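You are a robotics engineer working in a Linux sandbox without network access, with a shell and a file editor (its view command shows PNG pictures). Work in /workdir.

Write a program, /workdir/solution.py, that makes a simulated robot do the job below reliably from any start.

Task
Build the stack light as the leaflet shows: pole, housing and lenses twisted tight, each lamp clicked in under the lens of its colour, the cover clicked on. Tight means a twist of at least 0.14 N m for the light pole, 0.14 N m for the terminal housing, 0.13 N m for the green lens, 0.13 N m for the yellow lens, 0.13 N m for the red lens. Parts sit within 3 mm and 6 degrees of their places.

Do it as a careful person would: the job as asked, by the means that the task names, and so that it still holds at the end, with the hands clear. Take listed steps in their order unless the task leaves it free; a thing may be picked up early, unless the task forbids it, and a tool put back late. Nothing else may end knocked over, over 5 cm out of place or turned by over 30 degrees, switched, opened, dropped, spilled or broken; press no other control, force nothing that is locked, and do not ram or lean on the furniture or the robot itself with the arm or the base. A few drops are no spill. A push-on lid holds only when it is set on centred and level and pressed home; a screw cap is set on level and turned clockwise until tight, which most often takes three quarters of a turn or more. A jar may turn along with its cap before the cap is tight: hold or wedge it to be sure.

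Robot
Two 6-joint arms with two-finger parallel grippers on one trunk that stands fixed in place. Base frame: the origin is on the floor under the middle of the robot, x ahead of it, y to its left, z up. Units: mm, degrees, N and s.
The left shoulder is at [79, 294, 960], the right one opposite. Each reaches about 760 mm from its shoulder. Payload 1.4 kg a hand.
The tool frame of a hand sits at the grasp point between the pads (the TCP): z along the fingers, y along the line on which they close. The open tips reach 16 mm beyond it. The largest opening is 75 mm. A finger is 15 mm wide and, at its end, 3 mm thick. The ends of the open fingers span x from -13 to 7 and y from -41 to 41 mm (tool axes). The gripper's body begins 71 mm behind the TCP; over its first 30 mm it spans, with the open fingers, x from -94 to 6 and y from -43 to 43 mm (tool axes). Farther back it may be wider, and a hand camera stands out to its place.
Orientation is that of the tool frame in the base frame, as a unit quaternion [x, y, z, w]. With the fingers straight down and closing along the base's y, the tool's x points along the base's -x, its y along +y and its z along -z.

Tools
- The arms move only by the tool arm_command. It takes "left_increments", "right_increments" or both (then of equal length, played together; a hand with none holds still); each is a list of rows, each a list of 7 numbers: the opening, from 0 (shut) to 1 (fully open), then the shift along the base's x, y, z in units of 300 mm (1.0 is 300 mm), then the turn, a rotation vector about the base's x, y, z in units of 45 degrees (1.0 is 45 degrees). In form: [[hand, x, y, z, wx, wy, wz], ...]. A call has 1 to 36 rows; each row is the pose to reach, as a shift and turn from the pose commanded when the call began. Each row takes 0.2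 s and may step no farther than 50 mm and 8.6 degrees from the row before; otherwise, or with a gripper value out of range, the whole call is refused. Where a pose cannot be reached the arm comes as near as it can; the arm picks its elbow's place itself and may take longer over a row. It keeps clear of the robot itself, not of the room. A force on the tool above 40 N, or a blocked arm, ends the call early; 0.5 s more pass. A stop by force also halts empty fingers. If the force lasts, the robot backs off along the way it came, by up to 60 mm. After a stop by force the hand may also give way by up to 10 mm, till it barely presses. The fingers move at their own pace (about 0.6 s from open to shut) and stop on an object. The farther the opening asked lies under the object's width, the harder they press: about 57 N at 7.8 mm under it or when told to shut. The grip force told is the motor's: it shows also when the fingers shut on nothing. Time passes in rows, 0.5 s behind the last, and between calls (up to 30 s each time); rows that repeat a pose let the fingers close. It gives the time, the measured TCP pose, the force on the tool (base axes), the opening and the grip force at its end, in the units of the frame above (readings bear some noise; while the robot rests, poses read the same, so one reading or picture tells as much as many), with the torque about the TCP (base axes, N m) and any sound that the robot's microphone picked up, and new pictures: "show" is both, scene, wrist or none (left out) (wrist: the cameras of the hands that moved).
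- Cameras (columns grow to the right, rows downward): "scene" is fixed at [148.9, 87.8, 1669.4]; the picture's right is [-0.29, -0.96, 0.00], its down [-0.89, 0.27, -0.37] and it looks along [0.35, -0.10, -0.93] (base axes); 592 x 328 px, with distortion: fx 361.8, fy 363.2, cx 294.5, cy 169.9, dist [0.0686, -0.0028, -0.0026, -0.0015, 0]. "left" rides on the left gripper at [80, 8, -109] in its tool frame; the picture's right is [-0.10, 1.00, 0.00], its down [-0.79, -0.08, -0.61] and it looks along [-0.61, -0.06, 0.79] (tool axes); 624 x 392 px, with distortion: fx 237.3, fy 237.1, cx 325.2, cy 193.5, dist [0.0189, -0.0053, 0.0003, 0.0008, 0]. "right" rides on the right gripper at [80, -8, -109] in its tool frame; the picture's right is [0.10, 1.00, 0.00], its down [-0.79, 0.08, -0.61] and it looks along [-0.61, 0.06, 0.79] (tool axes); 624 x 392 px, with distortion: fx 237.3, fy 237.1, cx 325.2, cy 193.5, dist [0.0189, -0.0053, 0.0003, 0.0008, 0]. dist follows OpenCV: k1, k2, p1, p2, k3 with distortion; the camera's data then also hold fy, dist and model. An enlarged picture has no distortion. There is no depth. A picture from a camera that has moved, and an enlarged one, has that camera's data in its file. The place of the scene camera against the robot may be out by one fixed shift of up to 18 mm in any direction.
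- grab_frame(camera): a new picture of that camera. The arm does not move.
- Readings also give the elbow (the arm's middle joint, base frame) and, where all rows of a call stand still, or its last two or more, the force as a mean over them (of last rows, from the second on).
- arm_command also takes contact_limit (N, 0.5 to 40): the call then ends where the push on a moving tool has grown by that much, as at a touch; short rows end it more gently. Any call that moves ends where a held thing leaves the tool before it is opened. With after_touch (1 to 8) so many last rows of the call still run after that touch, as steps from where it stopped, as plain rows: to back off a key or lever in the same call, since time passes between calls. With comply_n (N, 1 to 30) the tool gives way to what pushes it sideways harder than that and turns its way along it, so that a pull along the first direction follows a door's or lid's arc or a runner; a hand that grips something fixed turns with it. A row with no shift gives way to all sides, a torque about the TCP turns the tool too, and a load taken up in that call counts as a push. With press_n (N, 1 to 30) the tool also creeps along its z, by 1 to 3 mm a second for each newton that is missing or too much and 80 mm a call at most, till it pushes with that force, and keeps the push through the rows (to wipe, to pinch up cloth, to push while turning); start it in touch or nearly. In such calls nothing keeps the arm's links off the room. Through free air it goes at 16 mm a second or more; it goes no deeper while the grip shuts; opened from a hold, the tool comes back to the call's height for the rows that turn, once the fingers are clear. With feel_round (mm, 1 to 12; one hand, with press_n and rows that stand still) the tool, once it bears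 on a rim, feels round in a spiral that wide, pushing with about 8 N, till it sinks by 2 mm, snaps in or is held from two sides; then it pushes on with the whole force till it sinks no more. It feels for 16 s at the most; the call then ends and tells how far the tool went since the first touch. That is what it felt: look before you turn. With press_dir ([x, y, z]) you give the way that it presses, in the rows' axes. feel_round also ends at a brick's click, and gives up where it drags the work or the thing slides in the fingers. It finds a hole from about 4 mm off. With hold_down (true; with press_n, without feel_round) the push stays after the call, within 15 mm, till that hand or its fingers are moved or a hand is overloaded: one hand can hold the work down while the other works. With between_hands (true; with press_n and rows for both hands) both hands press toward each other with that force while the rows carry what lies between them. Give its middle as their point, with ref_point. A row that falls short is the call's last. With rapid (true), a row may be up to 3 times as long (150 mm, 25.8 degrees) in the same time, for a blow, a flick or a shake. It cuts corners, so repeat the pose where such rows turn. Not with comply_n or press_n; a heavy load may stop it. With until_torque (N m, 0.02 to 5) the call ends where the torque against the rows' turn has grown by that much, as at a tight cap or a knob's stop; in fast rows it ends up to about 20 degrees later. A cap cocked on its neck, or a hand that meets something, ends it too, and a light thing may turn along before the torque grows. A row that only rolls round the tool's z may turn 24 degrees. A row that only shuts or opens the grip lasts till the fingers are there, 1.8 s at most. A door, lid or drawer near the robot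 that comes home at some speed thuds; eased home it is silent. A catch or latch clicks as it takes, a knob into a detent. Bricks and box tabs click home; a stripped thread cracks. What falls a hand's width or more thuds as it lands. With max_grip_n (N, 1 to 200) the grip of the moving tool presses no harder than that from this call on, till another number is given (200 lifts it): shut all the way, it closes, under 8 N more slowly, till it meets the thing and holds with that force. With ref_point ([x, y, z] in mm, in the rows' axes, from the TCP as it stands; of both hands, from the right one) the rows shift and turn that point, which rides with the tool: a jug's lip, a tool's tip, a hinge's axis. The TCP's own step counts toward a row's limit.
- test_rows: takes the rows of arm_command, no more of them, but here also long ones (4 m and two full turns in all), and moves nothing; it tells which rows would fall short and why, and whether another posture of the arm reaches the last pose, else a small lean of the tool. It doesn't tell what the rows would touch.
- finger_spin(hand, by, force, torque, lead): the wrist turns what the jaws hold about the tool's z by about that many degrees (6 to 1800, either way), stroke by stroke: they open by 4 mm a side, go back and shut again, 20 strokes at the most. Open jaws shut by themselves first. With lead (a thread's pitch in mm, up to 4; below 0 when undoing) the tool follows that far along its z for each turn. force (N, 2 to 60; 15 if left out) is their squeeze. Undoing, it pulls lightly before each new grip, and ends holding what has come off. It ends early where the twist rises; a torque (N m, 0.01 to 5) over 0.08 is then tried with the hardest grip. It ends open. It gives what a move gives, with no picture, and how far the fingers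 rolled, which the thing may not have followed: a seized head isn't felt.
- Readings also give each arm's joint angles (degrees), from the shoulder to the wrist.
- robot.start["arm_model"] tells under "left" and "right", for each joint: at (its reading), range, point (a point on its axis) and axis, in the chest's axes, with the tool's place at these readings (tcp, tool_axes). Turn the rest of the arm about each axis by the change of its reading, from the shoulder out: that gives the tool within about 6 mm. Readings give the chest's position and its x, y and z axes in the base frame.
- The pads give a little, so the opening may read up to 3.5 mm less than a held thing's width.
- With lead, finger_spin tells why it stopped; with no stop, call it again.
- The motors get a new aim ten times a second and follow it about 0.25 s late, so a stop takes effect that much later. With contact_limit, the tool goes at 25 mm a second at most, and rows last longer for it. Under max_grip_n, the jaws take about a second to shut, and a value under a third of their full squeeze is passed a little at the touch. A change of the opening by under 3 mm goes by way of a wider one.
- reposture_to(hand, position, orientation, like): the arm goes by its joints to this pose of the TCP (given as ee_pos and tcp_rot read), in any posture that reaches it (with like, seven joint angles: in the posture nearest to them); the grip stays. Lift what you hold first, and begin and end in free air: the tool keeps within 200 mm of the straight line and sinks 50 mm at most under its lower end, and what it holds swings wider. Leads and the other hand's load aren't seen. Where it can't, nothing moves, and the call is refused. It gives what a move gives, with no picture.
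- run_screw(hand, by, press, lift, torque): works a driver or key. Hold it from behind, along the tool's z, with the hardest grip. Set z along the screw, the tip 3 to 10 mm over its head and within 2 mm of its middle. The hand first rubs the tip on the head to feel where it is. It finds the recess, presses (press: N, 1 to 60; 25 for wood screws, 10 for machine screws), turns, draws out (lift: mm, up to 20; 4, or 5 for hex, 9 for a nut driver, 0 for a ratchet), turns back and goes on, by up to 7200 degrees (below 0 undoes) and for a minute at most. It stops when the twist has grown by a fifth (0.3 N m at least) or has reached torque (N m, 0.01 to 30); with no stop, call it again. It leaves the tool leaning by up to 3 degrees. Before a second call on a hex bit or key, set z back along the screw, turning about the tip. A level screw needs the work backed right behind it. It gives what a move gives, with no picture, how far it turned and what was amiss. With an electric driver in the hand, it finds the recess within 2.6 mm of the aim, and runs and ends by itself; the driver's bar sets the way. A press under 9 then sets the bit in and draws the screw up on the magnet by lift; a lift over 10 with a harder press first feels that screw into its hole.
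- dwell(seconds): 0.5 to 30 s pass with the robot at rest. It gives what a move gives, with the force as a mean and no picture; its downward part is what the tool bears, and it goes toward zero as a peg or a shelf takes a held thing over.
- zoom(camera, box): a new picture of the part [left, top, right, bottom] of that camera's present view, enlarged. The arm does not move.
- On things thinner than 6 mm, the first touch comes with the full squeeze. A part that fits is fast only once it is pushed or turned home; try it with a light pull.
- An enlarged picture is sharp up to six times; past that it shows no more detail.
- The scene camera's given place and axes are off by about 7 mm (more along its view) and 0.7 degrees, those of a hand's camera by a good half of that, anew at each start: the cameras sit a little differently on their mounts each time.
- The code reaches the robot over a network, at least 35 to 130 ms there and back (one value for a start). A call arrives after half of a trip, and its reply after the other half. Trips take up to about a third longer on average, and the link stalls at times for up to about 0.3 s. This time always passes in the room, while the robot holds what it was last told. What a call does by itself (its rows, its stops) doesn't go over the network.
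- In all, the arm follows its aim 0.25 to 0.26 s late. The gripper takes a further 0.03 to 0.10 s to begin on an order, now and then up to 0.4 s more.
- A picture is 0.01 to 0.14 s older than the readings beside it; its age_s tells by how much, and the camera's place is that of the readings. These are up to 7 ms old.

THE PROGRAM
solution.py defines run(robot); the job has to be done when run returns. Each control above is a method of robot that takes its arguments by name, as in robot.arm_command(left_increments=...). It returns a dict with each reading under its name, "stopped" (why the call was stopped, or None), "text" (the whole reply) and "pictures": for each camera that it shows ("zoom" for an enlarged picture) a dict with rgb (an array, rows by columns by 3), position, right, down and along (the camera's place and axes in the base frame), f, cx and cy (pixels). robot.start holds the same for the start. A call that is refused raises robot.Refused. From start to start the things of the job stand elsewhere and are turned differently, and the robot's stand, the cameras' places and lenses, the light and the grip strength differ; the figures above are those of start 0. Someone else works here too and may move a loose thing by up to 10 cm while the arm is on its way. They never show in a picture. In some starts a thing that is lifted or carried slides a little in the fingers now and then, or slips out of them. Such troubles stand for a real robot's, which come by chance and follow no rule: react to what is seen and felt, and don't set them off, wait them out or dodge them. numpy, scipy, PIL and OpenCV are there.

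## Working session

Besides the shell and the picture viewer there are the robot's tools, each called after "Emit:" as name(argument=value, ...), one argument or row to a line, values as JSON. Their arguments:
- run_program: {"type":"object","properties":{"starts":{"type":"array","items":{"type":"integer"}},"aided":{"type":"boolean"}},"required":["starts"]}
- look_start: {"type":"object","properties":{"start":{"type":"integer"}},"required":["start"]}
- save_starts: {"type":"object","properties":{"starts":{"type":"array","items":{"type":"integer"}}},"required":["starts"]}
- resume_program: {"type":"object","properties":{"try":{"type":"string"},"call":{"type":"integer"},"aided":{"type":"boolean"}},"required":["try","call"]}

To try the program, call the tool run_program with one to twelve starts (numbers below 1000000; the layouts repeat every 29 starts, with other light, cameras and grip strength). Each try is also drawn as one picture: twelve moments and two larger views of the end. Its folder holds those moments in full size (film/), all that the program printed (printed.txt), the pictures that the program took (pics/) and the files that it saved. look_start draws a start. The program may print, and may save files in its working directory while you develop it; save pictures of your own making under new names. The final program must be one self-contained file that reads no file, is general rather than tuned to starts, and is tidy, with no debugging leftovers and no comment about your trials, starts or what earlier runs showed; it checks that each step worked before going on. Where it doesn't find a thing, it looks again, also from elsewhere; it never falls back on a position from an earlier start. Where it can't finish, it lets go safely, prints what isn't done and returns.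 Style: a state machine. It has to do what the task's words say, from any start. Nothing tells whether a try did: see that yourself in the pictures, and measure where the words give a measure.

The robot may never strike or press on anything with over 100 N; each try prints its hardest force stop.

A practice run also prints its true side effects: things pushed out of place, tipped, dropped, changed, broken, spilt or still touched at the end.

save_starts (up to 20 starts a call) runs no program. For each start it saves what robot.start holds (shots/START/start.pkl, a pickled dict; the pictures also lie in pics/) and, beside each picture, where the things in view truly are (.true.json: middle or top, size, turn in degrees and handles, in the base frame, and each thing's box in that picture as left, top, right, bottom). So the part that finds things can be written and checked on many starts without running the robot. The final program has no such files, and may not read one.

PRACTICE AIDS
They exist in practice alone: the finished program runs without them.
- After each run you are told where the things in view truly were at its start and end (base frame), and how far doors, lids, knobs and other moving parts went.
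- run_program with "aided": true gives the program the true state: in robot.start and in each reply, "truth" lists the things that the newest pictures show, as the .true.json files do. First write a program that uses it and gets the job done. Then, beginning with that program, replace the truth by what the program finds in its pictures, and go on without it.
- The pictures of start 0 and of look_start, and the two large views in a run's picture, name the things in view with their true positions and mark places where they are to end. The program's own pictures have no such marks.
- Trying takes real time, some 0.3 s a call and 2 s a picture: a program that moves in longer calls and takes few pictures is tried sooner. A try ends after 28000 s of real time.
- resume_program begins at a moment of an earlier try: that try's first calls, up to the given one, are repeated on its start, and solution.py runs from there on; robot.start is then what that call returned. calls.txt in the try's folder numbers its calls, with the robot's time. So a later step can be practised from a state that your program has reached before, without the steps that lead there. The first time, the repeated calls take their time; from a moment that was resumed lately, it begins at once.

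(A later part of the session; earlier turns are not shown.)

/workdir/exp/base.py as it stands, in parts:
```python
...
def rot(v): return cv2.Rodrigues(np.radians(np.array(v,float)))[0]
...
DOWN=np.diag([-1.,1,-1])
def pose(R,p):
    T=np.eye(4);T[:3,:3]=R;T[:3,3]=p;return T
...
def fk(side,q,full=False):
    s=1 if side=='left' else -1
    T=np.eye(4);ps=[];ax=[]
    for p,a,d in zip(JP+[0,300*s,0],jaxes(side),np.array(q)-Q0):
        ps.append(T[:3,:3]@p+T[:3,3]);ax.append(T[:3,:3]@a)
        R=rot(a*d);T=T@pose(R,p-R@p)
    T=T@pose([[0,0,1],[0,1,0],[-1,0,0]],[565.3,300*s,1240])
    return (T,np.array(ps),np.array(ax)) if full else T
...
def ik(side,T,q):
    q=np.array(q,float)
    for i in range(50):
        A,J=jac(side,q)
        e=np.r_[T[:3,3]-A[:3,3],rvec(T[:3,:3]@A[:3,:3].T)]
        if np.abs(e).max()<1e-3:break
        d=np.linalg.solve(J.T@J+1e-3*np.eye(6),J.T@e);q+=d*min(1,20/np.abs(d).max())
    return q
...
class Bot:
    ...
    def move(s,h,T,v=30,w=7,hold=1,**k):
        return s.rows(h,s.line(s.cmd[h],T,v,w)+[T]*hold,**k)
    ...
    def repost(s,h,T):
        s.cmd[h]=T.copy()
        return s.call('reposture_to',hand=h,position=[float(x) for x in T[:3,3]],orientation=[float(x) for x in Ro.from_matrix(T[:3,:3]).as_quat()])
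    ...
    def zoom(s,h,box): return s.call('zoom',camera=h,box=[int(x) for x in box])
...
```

```bash
cd /workdir; cat runs/005*/printed.txt | cut -c1-170
```

```text
1  t 1.3 p [ 286.3 -399.1  959.1] e [ 6.3   0.9  -0.9   0.   -0.23 -2.52] F [3.3, -0.4, 0.4] M [0.04, 0.0, -0.01] op 75.0 0.0 []
2  t 2.3 p [370.1 128.6 899.1] e [-9.9   8.6  -0.9   1.26  1.49 -1.37] F [-2.2, 1.3, -1.1] M [0.07, 0.01, -0.05] op 75.0 0.2 []
[-0.11 -0.88  1.88  0.9   0.4  -1.41]
0 1 [-8.1   6.    0.5   0.92  0.92 -0.57] [-0.05 -1.08  1.8   0.49  0.4  -0.55] [-2.6, 2.5, -0.4] [0.07, 0.03, -0.03]
0 1 [-5.8   4.3   3.1   0.57  0.23 -0.46] [ 0.01 -1.29  1.32  0.47  0.5  -0.49] [-3.5, 1.4, -0.6] [0.03, 0.03, -0.07]
0 1 [-5.6   4.6   3.5   0.46  0.11 -0.46] [-0.03 -1.4   1.44  0.36  0.5  -0.43] [-3.4, 2.1, -0.5] [0.01, 0.0, 0.0]
0 1 [-5.6   4.3   3.2   0.46  0.   -0.46] [ 0.04 -1.4   1.47  0.24  0.5  -0.36] [-3.2, 1.6, -0.1] [0.03, 0.04, -0.05]
0 1 [-6.5   4.2   3.3   0.46  0.   -0.46] [ 0.1  -1.61  1.79  0.12  0.5  -0.3 ] [-2.9, 1.5, -1.1] [0.01, -0.03, -0.03]
0 1 [-4.6   2.9   2.8   0.46 -0.23 -0.34] [ 0.16 -1.22  1.32  0.    0.5  -0.24] [-3.4, 2.2, -0.6] [0.03, 0.01, -0.04]
0 2 [-3.2   1.3   3.4   0.34 -0.46 -0.34] [ 0.18 -1.24  1.18 -0.24  0.5  -0.12] [-4.2, 1.6, -0.2] [0.02, -0.05, 0.01]
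0 2 [-2.5   0.4   2.5   0.23 -0.57 -0.34] [ 0.3  -1.07  1.05 -0.39  0.5  -0.  ] [-3.5, 0.7, -2.1] [-0.02, 0.0, -0.03]
0 -1 [-1.4   0.3   2.6   0.23 -0.57 -0.34] [ 0.24 -0.85  0.72 -0.26  0.5  -0.06] [-2.0, 0.8, 0.1] [0.03, -0.02, -0.01]
0 -1 [-0.4   0.3   2.7   0.23 -0.57 -0.34] [ 0.18 -0.64  0.38 -0.14  0.5  -0.12] [-2.8, 1.2, 0.8] [0.0, -0.01, -0.02]
0 -1 [ 0.6   0.3   2.7   0.23 -0.57 -0.34] [ 0.12 -0.43  0.05 -0.02  0.5  -0.18] [-2.2, 0.6, -0.8] [0.03, -0.02, 0.02]
0 -1 [ 1.5   0.1   2.7   0.23 -0.69 -0.46] [ 0.16 -0.22 -0.28  0.    0.5  -0.24] [-0.1, 1.0, 0.4] [0.03, 0.01, 0.01]
0 -1 [ 2.4  -0.1   2.7   0.23 -0.69 -0.46] [ 0.1  -0.01 -0.61  0.12  0.5  -0.3 ] [0.1, 0.5, -0.5] [0.03, -0.04, -0.01]
0 -1 [ 3.4  -0.2   2.7   0.23 -0.69 -0.46] [ 0.04  0.1  -0.93  0.24  0.4  -0.36] [1.3, -0.5, -0.2] [0.02, -0.01, -0.05]
0 -2 [ 3.4   0.5   0.9   0.46 -0.34 -0.34] [ 0.01  0.51 -1.08  0.47  0.4  -0.49] [1.7, -0.7, 1.3] [-0.01, 0.01, -0.03]
0 -2 [ 2.    1.3  -1.5   0.57  0.34 -0.46] [-0.01  0.92 -1.02  0.6   0.4  -0.61] [2.2, -1.1, 0.9] [0.02, 0.01, -0.01]
1 1 [ 1.4   1.2  -1.8   0.69  0.34 -0.34] [ 0.01  0.92 -0.98  0.66  0.4  -0.49] [1.1, -1.3, 0.5] [0.0, 0.01, -0.01]
1 1 [ 1.5   0.5  -1.8   0.69  0.34 -0.34] [ 0.04  1.02 -1.14  0.71  0.4  -0.36] [2.5, -1.4, 0.8] [0.04, -0.01, -0.02]
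1 1 [-0.1   0.8  -3.5   0.92  0.8  -0.34] [ 0.17  1.12 -0.89  0.77  0.4  -0.23] [2.5, -1.5, 0.8] [0.03, 0.03, -0.03]
1 1 [-0.6   0.3  -3.9   0.92  0.92 -0.34] [ 0.2   1.22 -0.85  0.82  0.4  -0.1 ] [2.6, -1.0, 0.5] [0.0, 0.04, 0.0]
1 1 [-1.4   0.   -4.7   1.03  1.15 -0.34] [ 0.32  1.32 -0.8   0.88  0.4   0.02] [2.1, -2.2, -0.6] [0.03, 0.01, 0.03]
1 1 [-1.4  -0.9  -4.7   1.03  1.15 -0.34] [ 0.45  1.42 -0.95  0.93  0.4   0.15] [2.6, -1.1, 0.8] [0.04, 0.0, -0.01]
1 2 [-2.2  -2.3  -5.2   1.15  1.15 -0.23] [ 0.61  1.62 -1.06  1.04  0.4   0.41] [2.9, -1.7, 0.6] [0.04, 0.02, -0.02]
1 2 [-3.1  -2.8  -6.3   1.15  1.49 -0.11] [ 0.77  1.71 -0.95  1.04  0.4   0.67] [2.9, -2.3, 0.4] [0.03, 0.01, 0.0]
1 -1 [-3.1  -1.7  -6.3   1.15  1.49 -0.11] [ 0.54  1.61 -0.8   0.99  0.4   0.54] [3.0, -1.1, -0.1] [0.03, 0.02, -0.01]
1 -1 [-3.2  -0.7  -6.3   1.15  1.49 -0.11] [ 0.41  1.52 -0.66  0.94  0.4   0.41] [1.9, -2.8, 0.6] [0.03, 0.03, -0.01]
1 -1 [-3.1   0.4  -6.3   1.15  1.49 -0.11] [ 0.28  1.42 -0.51  0.89  0.4   0.28] [2.4, -1.4, -0.2] [0.0, 0.07, 0.02]
1 -1 [-3.2   1.2  -6.3   1.15  1.49 -0.11] [ 0.25  1.32 -0.35  0.83  0.4   0.15] [1.3, -0.4, -0.9] [0.01, 0.05, -0.01]
1 -1 [-3.4   1.9  -6.2   1.15  1.49 -0.11] [ 0.12  1.22 -0.2   0.78  0.4   0.02] [1.4, -1.1, -0.2] [-0.01, 0.05, 0.0]
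1 -1 [-3.4   2.   -6.2   1.15  1.49 -0.23] [ 0.1   1.12 -0.05  0.72  0.4  -0.1 ] [1.5, -0.7, -0.2] [0.04, -0.03, 0.05]
1 -2 [-3.9   3.7  -6.1   1.26  1.49 -0.34] [-0.06  0.92  0.26  0.61  0.4  -0.36] [0.2, 0.2, -0.4] [0.03, 0.02, -0.03]
1 -2 [-4.    5.6  -6.    1.26  1.49 -0.34] [-0.21  0.72  0.58  0.6   0.4  -0.61] [0.7, 0.2, -0.1] [0.02, -0.02, 0.02]
2 1 [-4.1   5.4  -6.9   1.26  1.49 -0.23] [-0.21  0.76  0.74  0.39  0.4  -0.51] [0.1, 0.7, -0.6] [-0.02, 0.02, -0.05]
2 1 [-4.    5.3  -7.8   1.26  1.49 -0.23] [-0.21  0.8   0.81  0.19  0.4  -0.51] [-0.3, 0.5, -0.9] [0.0, 0.0, 0.0]
2 1 [-4.    5.3  -8.6   1.26  1.49 -0.23] [-0.21  0.84  0.98  0.08  0.4  -0.51] [-0.7, 1.2, -1.0] [0.03, -0.02, 0.0]
2 1 [-4.    5.2  -9.4   1.15  1.37 -0.23] [-0.21  0.88  1.15 -0.13  0.4  -0.51] [-0.8, 0.8, -1.5] [0.0, -0.03, 0.0]
2 1 [ -3.9    5.1  -10.     1.15   1.37  -0.23] [-0.21  0.92  1.22 -0.34  0.4  -0.51] [-0.7, 0.0, 0.0] [0.01, -0.01, -0.03]
2 1 [ -3.9    4.9  -10.9    1.15   1.37  -0.23] [-0.21  0.96  1.39 -0.55  0.4  -0.41] [-0.7, 1.5, -2.0] [0.03, -0.04, -0.03]
2 2 [ -2.5    4.2  -11.6    1.03   1.15  -0.23] [-0.21  1.03  1.34 -0.87  0.4  -0.41] [-0.6, 1.1, -1.1] [0.01, -0.03, -0.05]
2 2 [ -0.9    3.5  -11.     0.92   0.92  -0.23] [-0.21  1.1   1.1  -0.99  0.4  -0.41] [-1.4, 0.5, -0.6] [0.0, -0.07, 0.0]
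2 -1 [-0.9   3.5  -9.9   0.92  0.92 -0.23] [-0.21  0.96  0.92 -0.78  0.4  -0.41] [-0.5, 0.8, 0.1] [0.0, -0.02, -0.04]
2 -1 [-0.6   3.4  -8.8   0.92  0.8  -0.23] [-0.21  0.93  0.74 -0.57  0.4  -0.41] [-0.7, 0.2, -1.8] [0.0, -0.04, -0.03]
2 -1 [-0.6   3.3  -7.7   0.8   0.8  -0.23] [-0.21  0.89  0.57 -0.36  0.4  -0.41] [0.6, -0.8, 0.2] [0.01, -0.03, -0.05]
2 -1 [-0.6   3.1  -6.8   0.8   0.8  -0.23] [-0.21  0.86  0.39 -0.15  0.4  -0.41] [0.3, -0.1, -0.9] [-0.01, -0.03, 0.0]
2 -1 [-0.5   3.   -5.7   0.8   0.69 -0.23] [-0.21  0.82  0.12 -0.04  0.4  -0.41] [-0.1, 1.1, -0.3] [0.02, -0.02, 0.01]
2 -1 [-0.4   2.8  -4.8   0.8   0.69 -0.23] [-0.11  0.78 -0.05  0.17  0.4  -0.41] [0.3, 0.1, -0.7] [0.01, -0.03, -0.02]
2 -2 [-0.3   2.8  -2.8   0.8   0.57 -0.23] [-0.11  0.7  -0.29  0.49  0.4  -0.41] [0.7, -0.8, 1.0] [0.03, 0.01, -0.05]
2 -2 [-0.2   2.9  -0.9   0.8   0.57 -0.23] [-0.21  0.62 -0.62  0.9   0.4  -0.41] [1.8, -1.7, -0.3] [0.0, 0.03, 0.0]
rz 1 [ 0.    2.9  -1.5   0.68  0.58 -0.77] [-0.12  0.7  -0.55  0.75  0.4  -0.92] [1.7, -0.4, -0.2] [0.04, 0.05, -0.04]
rz 1 [ 0.    2.6  -1.7   0.79  0.59 -0.62] [-0.12  0.78 -0.67  0.79  0.4  -0.72] [2.0, -1.4, 0.3] [0.07, 0.0, -0.03]
rz 1 [ 0.1   2.3  -1.8   0.79  0.59 -0.82] [-0.02  0.87 -0.7   0.84  0.4  -0.82] [2.9, -0.8, 0.7] [0.03, 0.05, -0.05]
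rz 1 [-0.2   2.   -2.3   0.78  0.71 -0.68] [-0.03  0.95 -0.74  0.79  0.4  -0.73] [2.3, -1.1, 1.5] [0.03, 0.02, -0.05]
rz 1 [-0.4   1.4  -2.7   0.88  0.84 -0.87] [ 0.06  0.94 -0.88  0.83  0.4  -0.74] [2.3, -1.3, 0.2] [0.03, 0.02, -0.04]
rz 1 [-0.2   1.2  -2.7   0.88  0.73 -1.07] [ 0.16  1.03 -0.92  0.88  0.4  -0.84] [2.6, -2.1, 0.4] [0.04, 0.03, -0.04]
rz 2 [-0.5  -0.1  -2.9   0.86  0.86 -1.12] [ 0.24  1.22 -1.11  0.99  0.4  -0.76] [2.0, -0.9, 0.2] [0.0, 0.01, 0.0]
rz 2 [-1.6  -0.7  -3.8   0.95  1.   -1.05] [ 0.42  1.42 -1.11  1.09  0.4  -0.68] [3.3, -1.7, -0.1] [0.02, 0.04, -0.01]
rz -1 [-2.4  -0.1  -4.7   1.05  1.23 -0.17] [ 0.33  1.32 -0.76  1.04  0.4   0.23] [2.2, -1.1, -0.3] [0.07, 0.02, 0.01]
rz -1 [-2.5   0.1  -4.7   1.06  1.22  0.38] [ 0.24  1.22 -0.61  0.99  0.4   0.74] [2.1, -1.3, 0.6] [0.02, 0.0, 0.04]
rz -1 [-2.8   0.5  -4.8   1.07  1.21  0.45] [ 0.25  1.13 -0.46  0.94  0.4   0.75] [2.2, -0.5, 0.8] [0.02, 0.05, 0.03]
rz -1 [-2.8   1.1  -4.7   1.08  1.2   0.54] [ 0.16  1.03 -0.32  0.88  0.4   0.76] [1.4, -1.2, 0.0] [0.02, 0.02, 0.02]
rz -1 [-2.8   1.8  -4.7   1.09  1.19  0.73] [ 0.06  0.94 -0.18  0.83  0.4   0.76] [0.0, -0.6, -0.1] [0.01, 0.06, 0.02]
rz -1 [-3.1   2.   -4.6   1.1   1.3   0.93] [ 0.07  0.85 -0.04  0.79  0.4   0.87] [-0.1, -0.2, -0.4] [0.04, 0.0, 0.03]
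rz -2 [-3.6   2.7  -4.4   1.01  1.28  0.86] [-0.02  0.68  0.23  0.69  0.4   0.88] [0.6, -0.3, -0.3] [0.0, 0.02, 0.0]
rz -2 [-3.7   3.6  -4.3   1.03  1.26  1.15] [-0.21  0.52  0.48  0.6   0.4   0.99] [-0.8, 0.5, 0.1] [0.0, 0.05, 0.04]
67  t 71.8 p [376.6 123.3 896. ] e [-3.4   3.3  -4.    1.03  1.15  1.03] F [-0.3, 0.5, -0.5] M [0.04, 0.02, 0.02] op 75.0 0.0 []
52.45893454551697
j 0 5 [-2.99  4.3  -3.6   0.96  0.99  0.99] [-0.21  0.32  0.48  0.5   0.3   0.69] [1.4, -0.2, -0.4] [0.02, 0.03, 0.02]
j 0 -5 [-5.9  -0.8  -4.    1.03  1.15  0.11] [0.69 0.42 0.38 0.5  0.4  0.69] [0.1, -0.4, -1.0] [0.0, 0.0, 0.01]
j 0 -5 [-5.37 -0.77 -4.1   0.87  1.18  0.16] [0.59 0.52 0.38 0.5  0.4  0.59] [0.5, -1.0, 0.2] [0.04, 0.02, 0.01]
j 0 5 [-2.1   5.   -3.9   0.92  1.03  1.03] [-0.41  0.42  0.38  0.5   0.4   0.49] [0.1, -0.2, -0.4] [0.03, 0.01, 0.01]
j 1 5 [-0.33  3.7   6.98  0.34 -0.48  0.78] [-0.31 -1.28  0.28  0.7   0.4   0.49] [-1.6, 1.1, 0.5] [0.0, 0.03, 0.03]
j 1 -5 [ -4.4    4.5  -13.3    1.72   2.41   0.8 ] [-0.21  2.02  0.37  0.5   0.4   0.49] [2.3, -0.1, -0.4] [0.04, 0.04, -0.02]
j 1 -5 [ -2.9    4.73 -14.84   1.62   2.43   0.59] [-0.31  2.22  0.37  0.4   0.3   0.19] [0.9, -1.3, -1.4] [0.03, 0.01, 0.0]
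j 1 5 [-1.    3.1   5.9   0.23 -0.46  0.46] [-0.21 -1.18  0.37  0.4   0.4   0.29] [-1.0, 0.5, 1.4] [0.04, -0.01, 0.03]
j 2 5 [ 4.19  0.73  8.81 -0.25 -1.39  0.44] [-0.21 -1.08 -0.83  0.5   0.4   0.19] [0.2, -0.5, 0.9] [0.06, 0.0, -0.02]
j 2 -5 [-2.7   3.9   3.9   0.46 -0.11  0.34] [-0.21 -0.98  0.57  0.5   0.4   0.19] [-2.2, 1.3, -0.3] [-0.01, 0.03, 0.03]
j 2 -5 [-3.57  4.46  2.62  0.36  0.14  0.58] [-0.21 -0.98  0.87  0.4   0.3   0.29] [-3.1, 2.5, -0.6] [0.01, 0.02, 0.0]
j 2 5 [ 5.1   0.2  10.1  -0.34 -1.6   0.46] [-0.21 -0.98 -1.03  0.4   0.3   0.19] [0.2, 0.1, 1.6] [0.02, 0.01, 0.02]
j 3 5 [ 9.34 -2.22  7.45 -0.94 -2.65  0.33] [-0.21 -0.98 -0.83 -1.1   0.4   0.19] [0.1, -0.2, 0.4] [-0.02, -0.07, 0.0]
j 3 -5 [ 1.7   1.7   9.4   0.   -0.8   0.34] [-0.21 -0.98 -0.83  1.    0.3   0.19] [0.0, -0.8, 0.7] [0.04, 0.01, 0.04]
j 3 -5 [ 0.79  1.55  8.92  0.03 -0.78  0.36] [-0.11 -0.98 -0.63  1.    0.3   0.29] [1.5, 0.0, 0.9] [0.04, 0.01, -0.02]
j 3 5 [ 8.9  -2.3   7.   -0.92 -2.63  0.34] [-0.11 -0.98 -0.53 -1.3   0.3   0.19] [0.1, -0.3, 0.8] [-0.02, -0.06, 0.02]
j 4 5 [ 6.24 -4.96  6.87 -1.85 -1.93  0.35] [-0.11 -0.98 -0.43 -1.1  -0.8   0.19] [-0.3, 0.4, -0.2] [-0.04, -0.05, -0.01]
j 4 -5 [ 7.9  -0.4   6.8  -0.34 -2.41  0.34] [-0.11 -0.88 -0.53 -0.9   0.8   0.19] [-0.3, 0.8, 0.0] [0.03, -0.03, 0.01]
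j 4 -5 [ 7.49  0.33  6.17  0.02 -2.43  0.32] [-0.11 -0.88 -0.53 -0.8   1.    0.19] [-0.6, 1.4, 1.4] [0.01, -0.08, 0.01]
j 4 5 [ 5.1  -5.    7.   -1.83 -1.49  0.23] [-0.11 -0.88 -0.43 -0.8  -1.    0.19] [-0.2, 1.0, -0.5] [-0.03, -0.02, 0.05]
j 5 5 [ 5.33 -3.87  7.   -1.76 -1.68 -0.41] [-0.11 -0.88 -0.43 -0.9  -0.9  -0.61] [0.8, -0.5, 1.2] [-0.02, -0.03, -0.01]
j 5 -5 [ 5.3  -4.4   6.7  -1.6  -1.6   0.92] [-0.11 -0.88 -0.43 -0.9  -0.7   0.79] [0.1, 0.3, 0.5] [-0.04, -0.03, 0.02]
j 5 -5 [ 5.13 -4.24  6.4  -1.56 -1.54  0.99] [-0.11 -0.88 -0.43 -0.8  -0.7   0.79] [-0.1, 1.1, 0.9] [-0.05, -0.01, 0.01]
j 5 5 [ 5.1  -2.9   6.4  -1.49 -1.6  -0.69] [-0.21 -0.88 -0.43 -0.8  -0.7  -0.91] [-1.4, 0.8, 0.4] [-0.04, -0.05, -0.03]
[[-0.    0.   -0.    0.34]
 [ 0.   -0.   -0.    0.19]
 [ 0.   -0.    0.    0.29]
 [ 0.    0.    0.    0.  ]]
taken dict_keys(['stopped', 'text', 'taken', 'truth', 'pictures'])
78.86132645606995
```

```bash
cd /workdir; cat >> exp/base.py <<'E'
def truth(r): return {t['name']:t for t in r.get('truth',[])}
def proj0(p,X):
    x=np.array([p['right'],p['down'],p['along']])@(np.array(X)-p['position']);return x[:2]/x[2]*p['f']+[p['cx'],p['cy']],p['f']/x[2]
def ori(yaw=0,tilt=0): return rot([0,0,yaw])@rot([0,-tilt,0])@DOWN
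def bearing(h,p): return np.degrees(np.arctan2(p[1]-(300 if h=='left' else -300),p[0]-60))
E
cat > exp/e2.py <<'E'
def main(b):
    t0=time.time()
    T=truth(b.robot.start)
    h='left'
    b.repost('right',pose(DOWN,[280,-400,960]))
    rng=np.random.default_rng(0)
    for i in range(24):
        p=np.array([rng.uniform(330,480),rng.uniform(20,220),rng.uniform(860,960)])
        P=pose(ori(bearing(h,p)+rng.uniform(-80,80),rng.uniform(-15,15))@rot([rng.uniform(-15,15),0,0]),p)
        q=ik(h,P,b.q(h))
        if (q>QHI-3).any():continue
        b.move(h,P,v=40,w=8,show='wrist')
    b.move(h,pose(ori(-20,-10),[420,100,880]),v=40,w=8,show='wrist')
    for j in range(6):
        for d in [5,-5,-5,5]:
            q=ik(h,b.cmd[h],b.q(h));q[j]+=d
            b.move(h,fk(h,q),v=12,w=3,show='wrist')
    print(time.time()-t0,b.r['time'])
    for n in ['light foot','top cover','terminal housing','yellow lens','light pole','yellow lamp insert']:
        c=np.array(T[n]['centre']);y=bearing(h,c)
        P=pose(ori(y,25),[c[0],c[1],835]-rot([0,0,y])[:,0]*45)
        r=b.move(h,P,v=40,w=8,show='wrist')
        u,k=proj0(r['pictures'][h],c);w=max(T[n]['size'])*k*0.5+22
        b.zoom(h,[u[0]-w,max(0,u[1]-w),u[0]+w,u[1]+w])
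    print(time.time()-t0,b.r['time'])
E
cat exp/base.py exp/e2.py > solution.py
```

```text
(no output)
```

Emit:
run_program(
  starts=[0,29,58],
  aided=true,
)

```text
start 0: the program ran to its end; ended at 88 s after 57 calls; force stops 0; side effects: none; picture: runs/006_start0/film.png
truly, at the start (base frame, mm): light foot middle [333.0, 150.0, 754.0], turned -127.0 degrees; light pole middle [416.0, 37.0, 769.0], turned 146.0 degrees; terminal housing middle [272.0, 39.0, 760.0], turned 48.0 degrees; green lamp insert middle [599.0, 5.0, 757.0], turned -161.0 degrees; green lens middle [633.0, -168.0, 766.0], turned -116.0 degrees; yellow lamp insert middle [511.0, 44.0, 757.0], turned 166.0 degrees; yellow lens middle [357.0, -22.0, 766.0], turned 17.0 degrees; red lamp insert middle [610.0, 109.0, 757.0], turned -72.0 degrees; red lens middle [522.0, -34.0, 766.0], turned -120.0 degrees; top cover middle [371.0, 268.0, 747.0], turned 165.0 degrees; guard post middle [222.0, 319.0, 755.0], turned -45.0 degrees; lamp holder middle [488.0, -113.0, 747.0], turned -45.0 degrees; stack light leaflet middle [719.0, 280.0, 873.0], turned -44.0 degrees
truly, at the end (base frame, mm): light foot middle [333.0, 150.0, 754.0], turned -127.0 degrees; light pole middle [416.0, 37.0, 769.0], turned 146.0 degrees; terminal housing middle [272.0, 39.0, 760.0], turned 48.0 degrees; green lamp insert middle [599.0, 5.0, 757.0], turned -161.0 degrees; green lens middle [633.0, -168.0, 766.0], turned -116.0 degrees; yellow lamp insert middle [511.0, 44.0, 757.0], turned 166.0 degrees; yellow lens middle [357.0, -22.0, 766.0], turned 17.0 degrees; red lamp insert middle [610.0, 109.0, 757.0], turned -72.0 degrees; red lens middle [522.0, -34.0, 766.0],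 turned -120.0 degrees; lamp holder middle [488.0, -113.0, 747.0], turned -45.0 degrees; stack light leaflet middle [719.0, 280.0, 873.0], turned -44.0 degrees; guard post middle [222.0, 319.0, 755.0], turned -45.0 degrees; guard post middle [169.0, 363.0, 755.0], turned -45.0 degrees
85.43611669540405 78.3
101.0313651561737 88.0

start 29: the program ran to its end; ended at 87 s after 57 calls; force stops 0; side effects: none; picture: runs/006_start29/film.png
truly, at the start (base frame, mm): light foot middle [333.0, 150.0, 754.0], turned -127.0 degrees; light pole middle [416.0, 37.0, 769.0], turned 146.0 degrees; terminal housing middle [272.0, 39.0, 760.0], turned 48.0 degrees; green lamp insert middle [599.0, 5.0, 757.0], turned -161.0 degrees; green lens middle [633.0, -168.0, 766.0], turned -116.0 degrees; yellow lamp insert middle [511.0, 44.0, 757.0], turned 166.0 degrees; yellow lens middle [357.0, -22.0, 766.0], turned 17.0 degrees; red lamp insert middle [610.0, 109.0, 757.0], turned -72.0 degrees; red lens middle [522.0, -34.0, 766.0], turned -120.0 degrees; top cover middle [371.0, 268.0, 747.0], turned 165.0 degrees; guard post middle [222.0, 319.0, 755.0], turned -45.0 degrees; lamp holder middle [488.0, -113.0, 747.0], turned -45.0 degrees; guard post middle [169.0, 363.0, 755.0], turned -45.0 degrees
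truly, at the end (base frame, mm): light foot middle [333.0, 150.0, 754.0], turned -127.0 degrees; light pole middle [416.0, 37.0, 769.0], turned 146.0 degrees; terminal housing middle [272.0, 39.0, 760.0], turned 48.0 degrees; green lamp insert middle [599.0, 5.0, 757.0], turned -161.0 degrees; green lens middle [633.0, -168.0, 766.0], turned -116.0 degrees; yellow lamp insert middle [511.0, 44.0, 757.0], turned 166.0 degrees; yellow lens middle [357.0, -22.0, 766.0], turned 17.0 degrees; red lamp insert middle [610.0, 109.0, 757.0], turned -72.0 degrees; red lens middle [522.0, -34.0, 766.0], turned -120.0 degrees; lamp holder middle [488.0, -113.0, 747.0], turned -45.0 degrees; stack light leaflet middle [719.0, 280.0, 873.0], turned -44.0 degrees; guard post middle [222.0, 319.0, 755.0], turned -45.0 degrees; guard post middle [169.0, 363.0, 755.0], turned -45.0 degrees
84.51734662055969 77.2
100.06808185577393 86.4

start 58: the program ran to its end; ended at 87 s after 57 calls; force stops 0; side effects: none; picture: runs/006_start58/film.png
truly, at the start (base frame, mm): light foot middle [333.0, 150.0, 754.0], turned -127.0 degrees; light pole middle [416.0, 37.0, 769.0], turned 146.0 degrees; terminal housing middle [272.0, 39.0, 760.0], turned 48.0 degrees; green lamp insert middle [599.0, 5.0, 757.0], turned -161.0 degrees; green lens middle [633.0, -168.0, 766.0], turned -116.0 degrees; yellow lamp insert middle [511.0, 44.0, 757.0], turned 166.0 degrees; yellow lens middle [357.0, -22.0, 766.0], turned 17.0 degrees; red lamp insert middle [610.0, 109.0, 757.0], turned -72.0 degrees; red lens middle [522.0, -34.0, 766.0], turned -120.0 degrees; top cover middle [371.0, 268.0, 747.0], turned 165.0 degrees; lamp holder middle [488.0, -113.0, 747.0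], turned -45.0 degrees; guard post middle [222.0, 319.0, 755.0], turned -45.0 degrees; guard post middle [169.0, 363.0, 755.0], turned -45.0 degrees; guard post middle [117.0, 407.0, 755.0], turned -45.0 degrees
truly, at the end (base frame, mm): light foot middle [333.0, 150.0, 754.0], turned -127.0 degrees; light pole middle [416.0, 37.0, 769.0], turned 146.0 degrees; terminal housing middle [272.0, 39.0, 760.0], turned 48.0 degrees; green lamp insert middle [599.0, 5.0, 757.0], turned -161.0 degrees; green lens middle [633.0, -168.0, 766.0], turned -116.0 degrees; yellow lamp insert middle [511.0, 44.0, 757.0], turned 166.0 degrees; yellow lens middle [357.0, -22.0, 766.0], turned 17.0 degrees; red lamp insert middle [610.0, 109.0, 757.0], turned -72.0 degrees; red lens middle [522.0, -34.0, 766.0], turned -120.0 degrees; lamp holder middle [488.0, -113.0, 747.0], turned -45.0 degrees; stack light leaflet middle [719.0, 280.0, 873.0], turned -44.0 degrees; guard post middle [222.0, 319.0, 755.0], turned -45.0 degrees
83.66001152992249 77.1
98.68951439857483 86.5
```

```bash
cd /workdir; cat > dev/u.py <<'E'
import pickle, numpy as np, cv2, glob, json, sys
def load(run): return pickle.load(open(glob.glob(f'/workdir/runs/{run}/log.pkl')[0],'rb'))
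def sheet(ims,n=3,name='/workdir/dev/v.png',scale=1,rgb=True):
    H=max(i.shape[0] for i in ims);W=max(i.shape[1] for i in ims)
    ims=[np.pad(i,((0,H-i.shape[0]),(0,W-i.shape[1]),(0,0))) for i in ims]
    while len(ims)%n: ims.append(ims[0]*0)
    im=np.vstack([np.hstack(ims[i:i+n]) for i in range(0,len(ims),n)])
    if scale!=1: im=cv2.resize(im,None,fx=scale,fy=scale,interpolation=cv2.INTER_AREA if scale<1 else cv2.INTER_CUBIC)
    cv2.imwrite(name,im[:,:,::-1] if rgb else im)
E
cd dev; python3 -c "
from u import *
L=load('006_start0')
Z=[r['pictures']['zoom'] for n,k,r,c in L if n=='zoom']
print([z['f']/237.3 for z in Z])
sheet([z['rgb'] for z in Z])"
```

```text
[2.516645596291614, 3.7147071217867675, 3.7471554993678886, 3.5448798988621997, 3.247787610619469, 4.436156763590392]
```

View /workdir/dev/v.png

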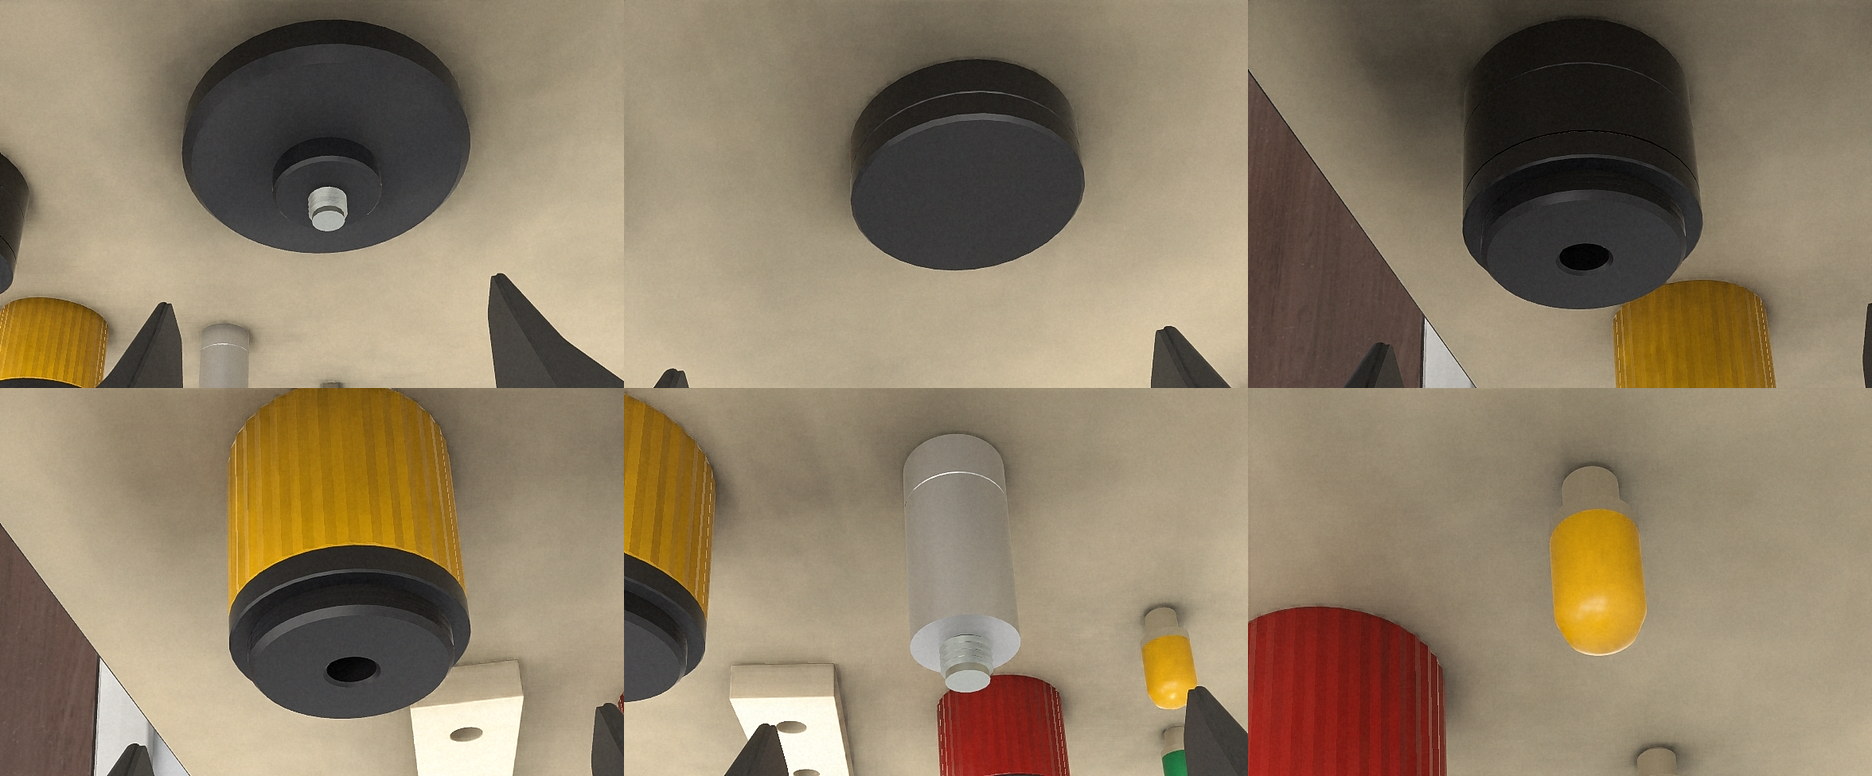

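```bash
cd /workdir/dev; cat > prof.py <<'E'
import sys; sys.path.insert(0,'/workdir/exp')
from base import *
from u import *
from scipy.optimize import least_squares
from scipy import ndimage as ndi
# rectified side elevations, after fitting the pose from hand-free silhouettes
PR={'light foot':[(0,0),(45,0),(45,10),(42,12),(16,12),(16,19),(15,20),(6,20),(6,27.5),(4.8,29),(0,29)],
'top cover':[(0,0),(25,0),(25,14),(24,15),(0,15)],
'terminal housing':[(0,0),(25,0),(25,32),(23.5,33),(21,33),(21,38.5),(19.5,40),(6,40),(5,39),(0,39)],
'yellow lens':[(0,0),(25,0),(25,39),(25,44),(23.5,45),(21,45),(21,50.5),(19.5,52),(6,52),(5,51),(0,51)],
'light pole':[(0,0),(12.5,0),(12.5,50),(6,50),(6,57.5),(4.8,59),(0,59)],
'yellow lamp insert':[(0,0),(5,0),(5,9),(6.5,9),(6.5,12),(8,12),(8,26),(7.4,29.06),(5.66,31.66),(3.06,33.4),(0,34)]}
def edges(prof,c,n=72):
    prof=np.array(prof,float);rho=np.hypot(*c[:2]);az=np.arctan2(c[1],c[0])
    d=np.diff(prof,axis=0);nr,nz=d[:,1],-d[:,0]
    ph=np.linspace(-np.pi,np.pi,n,endpoint=False)
    face=nr[:,None]*(rho*np.cos(ph)-prof[:-1,:1])+(nz*(c[2]-prof[:-1,1]))[:,None]>0
    out=[]
    for i in range(1,len(prof)-1):
        for k in np.nonzero(face[i-1]|face[i])[0]: out.append((i,0.,ph[k]+az,0,face[i-1,k]!=face[i,k]))
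    for i in range(len(d)):
        if abs(nr[i])<1e-6:continue
        cs=(nr[i]*prof[i,0]-nz[i]*(c[2]-prof[i,1]))/(nr[i]*rho)
        if abs(cs)<1:
            m=int(np.hypot(*d[i])/1.5)+1
            for t in (np.arange(m)+.5)/m:
                for s in(-1,1): out.append((i,t,az+s*np.arccos(cs),1,1))
    return np.array(out)
def pts(prof,E):
    prof=np.array(prof,float);i=E[:,0].astype(int);d=prof[i+1]-prof[i];rz=prof[i]+d*E[:,1:2];c,s=np.cos(E[:,2]),np.sin(E[:,2])
    X=np.c_[rz[:,0]*c,rz[:,0]*s,rz[:,1]]
    Tn=np.where(E[:,3:4]>0,np.c_[d[:,0]*c,d[:,0]*s,d[:,1]],np.c_[-s,c,0*c])
    return X,Tn/np.linalg.norm(Tn,axis=1)[:,None]
def visible(prof,X,c):
    D=c-X;D/=np.linalg.norm(D,axis=1)[:,None]
    t=np.arange(0.7,60,0.4);P=X[:,None]+D[:,None]*t[:,None]
    m=np.zeros((700,500),np.uint8);cv2.fillPoly(m,[np.round(np.array(prof)*10).astype(np.int32)],1);m=cv2.erode(m,np.ones((5,5)))
    r=np.clip(np.hypot(P[...,0],P[...,1])*10,0,499).astype(int);z=np.clip(P[...,2]*10,0,699).astype(int)
    return ~m[z,r].any(1)
if __name__=='__main__':
  outs=[]
  for oi,name in enumerate(PR):
    V=[]
    for s in (0,29,58):
        L=load(f'006_start{s}');Z=[r['pictures']['zoom'] for n,k,r,c in L if n=='zoom'][oi]
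        t=truth(L[0][2])[name];R=np.array([Z['right'],Z['down'],Z['along']]);tt=R@(np.array(t['centre'][:2]+[740])-Z['position'])
        im=np.sqrt(Z['rgb'].astype(np.float32)+10)
        V.append(dict(Z=Z,R=R,t=tt,im=cv2.GaussianBlur(im,(0,0),0.9)))
    prof=np.array(PR[name],float);p0=prof.copy()
    def pj(v,X,x=np.zeros(6)):
        Y=X@(rot(x[3:])@v['R']).T+v['t']+x[:3];return Y[:,:2]/Y[:,2:]*v['Z']['f']+[v['Z']['cx'],v['Z']['cy']]
    def samp(v,sil=False):
        c=-v['R'].T@v['t'];E=edges(prof,c);E=E[visible(prof,pts(prof,E)[0],c)]
        if sil:E=E[E[:,4]>0]
        X,Tn=pts(prof,E);u=pj(v,X);n=pj(v,X+Tn*.01)-u;n=n[:,::-1]*[1,-1]/np.linalg.norm(n,axis=1)[:,None];return E,u,n
    for v in V:
        E,u,n=samp(v,True);b=cv2.GaussianBlur(v['im'],(0,0),2.5);gx=cv2.Sobel(b,-1,1,0);gy=cv2.Sobel(b,-1,0,1);best=(0,)
        for dx in range(-110,111,3):
            for dy in range(-110,111,3):
                q=np.clip((u+[dx,dy]).astype(int),0,[623,391]);g=np.linalg.norm(gx[q[:,1],q[:,0]]*n[:,:1]+gy[q[:,1],q[:,0]]*n[:,1:],axis=1)
                sc=np.sqrt(g).sum()
                if sc>best[0]:best=(sc,dx,dy)
        dR=rot(np.degrees([-best[2]/v['Z']['f'],best[1]/v['Z']['f'],0])*0.9);v['R']=dR@v['R'];v['t']=dR@v['t']
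        v['t'][:2]+=((u.mean(0)+best[1:])-pj(v,pts(prof,E)[0]).mean(0))*v['t'][2]/v['Z']['f']
    for it,w in enumerate([12,10,8,6,5,5,4,4,3,3,3,2,2,2]):
        M=[]
        for v in V:
            E,u,n=samp(v,it<3);s=np.arange(-w-1,w+1.01,.25);P=(u[:,None]+n[:,None]*s[:,None]).astype(np.float32)
            c=cv2.remap(v['im'],P[...,0],P[...,1],cv2.INTER_CUBIC,borderMode=cv2.BORDER_REPLICATE);g=np.linalg.norm(c[:,4:]-c[:,:-4],axis=2);k=g.argmax(1)
            ok=(g.max(1)>0.09)&(k>0)&(k<g.shape[1]-1)&(u>3).all(1)&(u<[620,388]).all(1)
            M.append((E[ok],(u+n*s[k+2][:,None])[ok],n[ok],np.minimum(g.max(1)[ok]/.5,1)**.5))
        def f(x):
            pr=p0+x[18:].reshape(-1,2);r=[((pj(v,pts(pr,E)[0],x[6*i:6*i+6])-q)*n).sum(1)*wt for i,(v,(E,q,n,wt)) in enumerate(zip(V,M))]
            r=np.concatenate(r);sc=max(w/5,.4);r=np.sign(r)*sc*np.sqrt(np.log1p((r/sc)**2))
            W=np.full(p0.shape,.5 if it>=3 else 30);W[p0[:,0]==0,0]=100;W[:2,1]=100;W[np.nonzero(p0[:,0]==p0[:,0].max())[0][-1],0]=100;W[p0[:,1]==p0[:,1].max(),1]=6
            dd=np.diff(pr,axis=0)[np.diff(p0,axis=0)==0]
            return np.r_[r,((pr-p0)*W).ravel(),dd*30,x[:18]*0.03]
        x=least_squares(f,np.r_[np.zeros(18),(prof-p0).ravel()],max_nfev=10).x
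        prof=p0+x[18:].reshape(-1,2)
        for i,v in enumerate(V): v['R']=rot(x[6*i+3:6*i+6])@v['R'];v['t']=v['t']+x[6*i:6*i+3]
    print(name,[tuple(p) for p in prof.round(2).tolist()])
    v=V[1];im=(255*(v['Z']['rgb']/255.)**.6).astype(np.uint8);E,u,n=samp(v)
    for p in u: cv2.circle(im,tuple(int(a) for a in p*16),10,(255,0,255),-1,cv2.LINE_AA,4)
    outs.append(im[::-1,::-1])
  sheet(outs)
E
python3 prof.py
```

```text
light foot [(-0.0, -0.0), (45.0, -0.0), (45.0, 8.82), (42.08, 11.96), (16.96, 11.95), (16.96, 18.83), (16.04, 20.12), (5.6, 20.14), (5.6, 27.71), (5.08, 29.01), (0.0, 29.01)]Traceback (most recent call last):
  File "/workdir/dev/prof.py", line 60, in <module>
    q=np.clip((u+[dx,dy]).astype(int),0,[623,391]);g=np.linalg.norm(gx[q[:,1],q[:,0]]*n[:,:1]+gy[q[:,1],q[:,0]]*n[:,1:],axis=1)
                                                                    ~~^^^^^^^^^^^^^^^
IndexError: index 388 is out of bounds for axis 0 with size 388
```

View /workdir/dev/v.png

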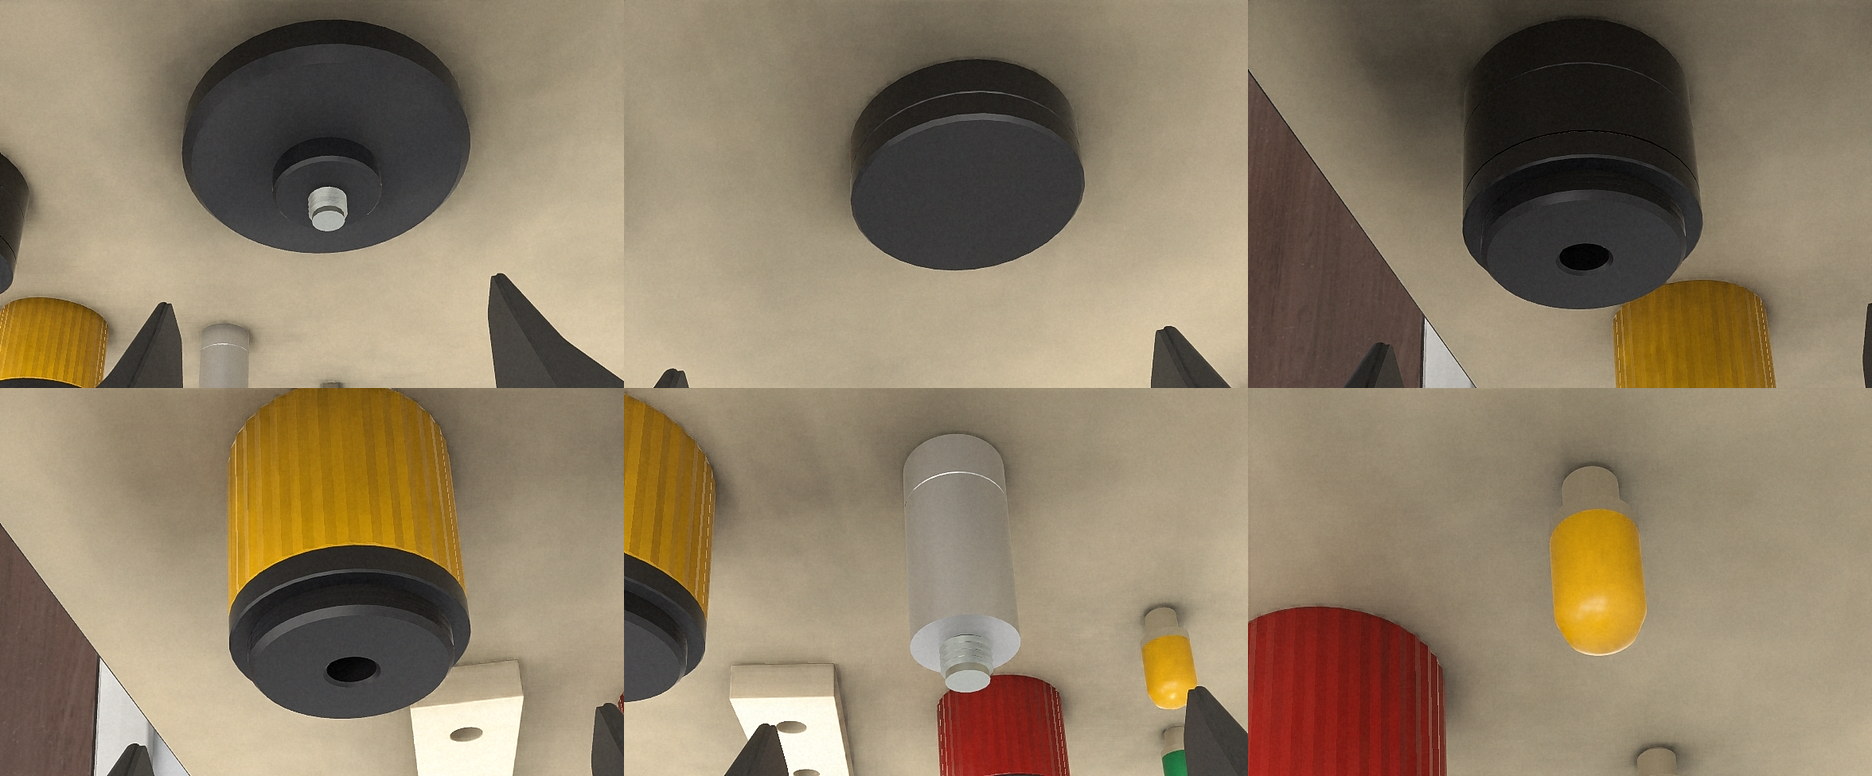

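```bash
cd /workdir/dev; sed -i 's/\[623,391\]/[623,387]/; s/\[620,388\]/[620,384]/' prof.py; rm v.png; python3 prof.py
```

```text
light foot [(-0.0, -0.0), (45.0, -0.0), (45.0, 8.82), (42.08, 11.96), (16.96, 11.95), (16.96, 18.83), (16.04, 20.12), (5.6, 20.14), (5.6, 27.71), (5.08, 29.01), (0.0, 29.01)]
top cover [(-0.0, 0.0), (24.99, 0.0), (25.0, 14.36), (25.29, 14.72), (0.0, 14.73)]
terminal housing [(-0.0, 0.0), (24.99, 0.0), (25.0, 34.04), (24.9, 33.97), (21.39, 33.97), (21.38, 38.39), (20.24, 39.93), (4.71, 39.9), (5.08, 39.18), (0.0, 39.18)]
yellow lens [(0.0, 0.0), (24.99, 0.0), (25.01, 40.67), (25.0, 46.61), (24.96, 46.58), (21.42, 46.58), (21.41, 50.98), (22.11, 51.9), (5.07, 51.94), (5.06, 51.98), (0.0, 51.98)]
light pole [(0.0, 0.0), (12.53, 0.0), (12.5, 49.9), (4.75, 49.91), (4.76, 56.84), (5.05, 58.96), (0.0, 58.97)]
yellow lamp insert [(0.0, -0.0), (5.19, -0.0), (5.19, 11.78), (7.92, 11.78), (7.93, 11.82), (7.97, 11.83), (8.0, 26.99), (7.27, 28.91), (6.3, 31.17), (5.63, 32.16), (0.0, 34.0)]
```

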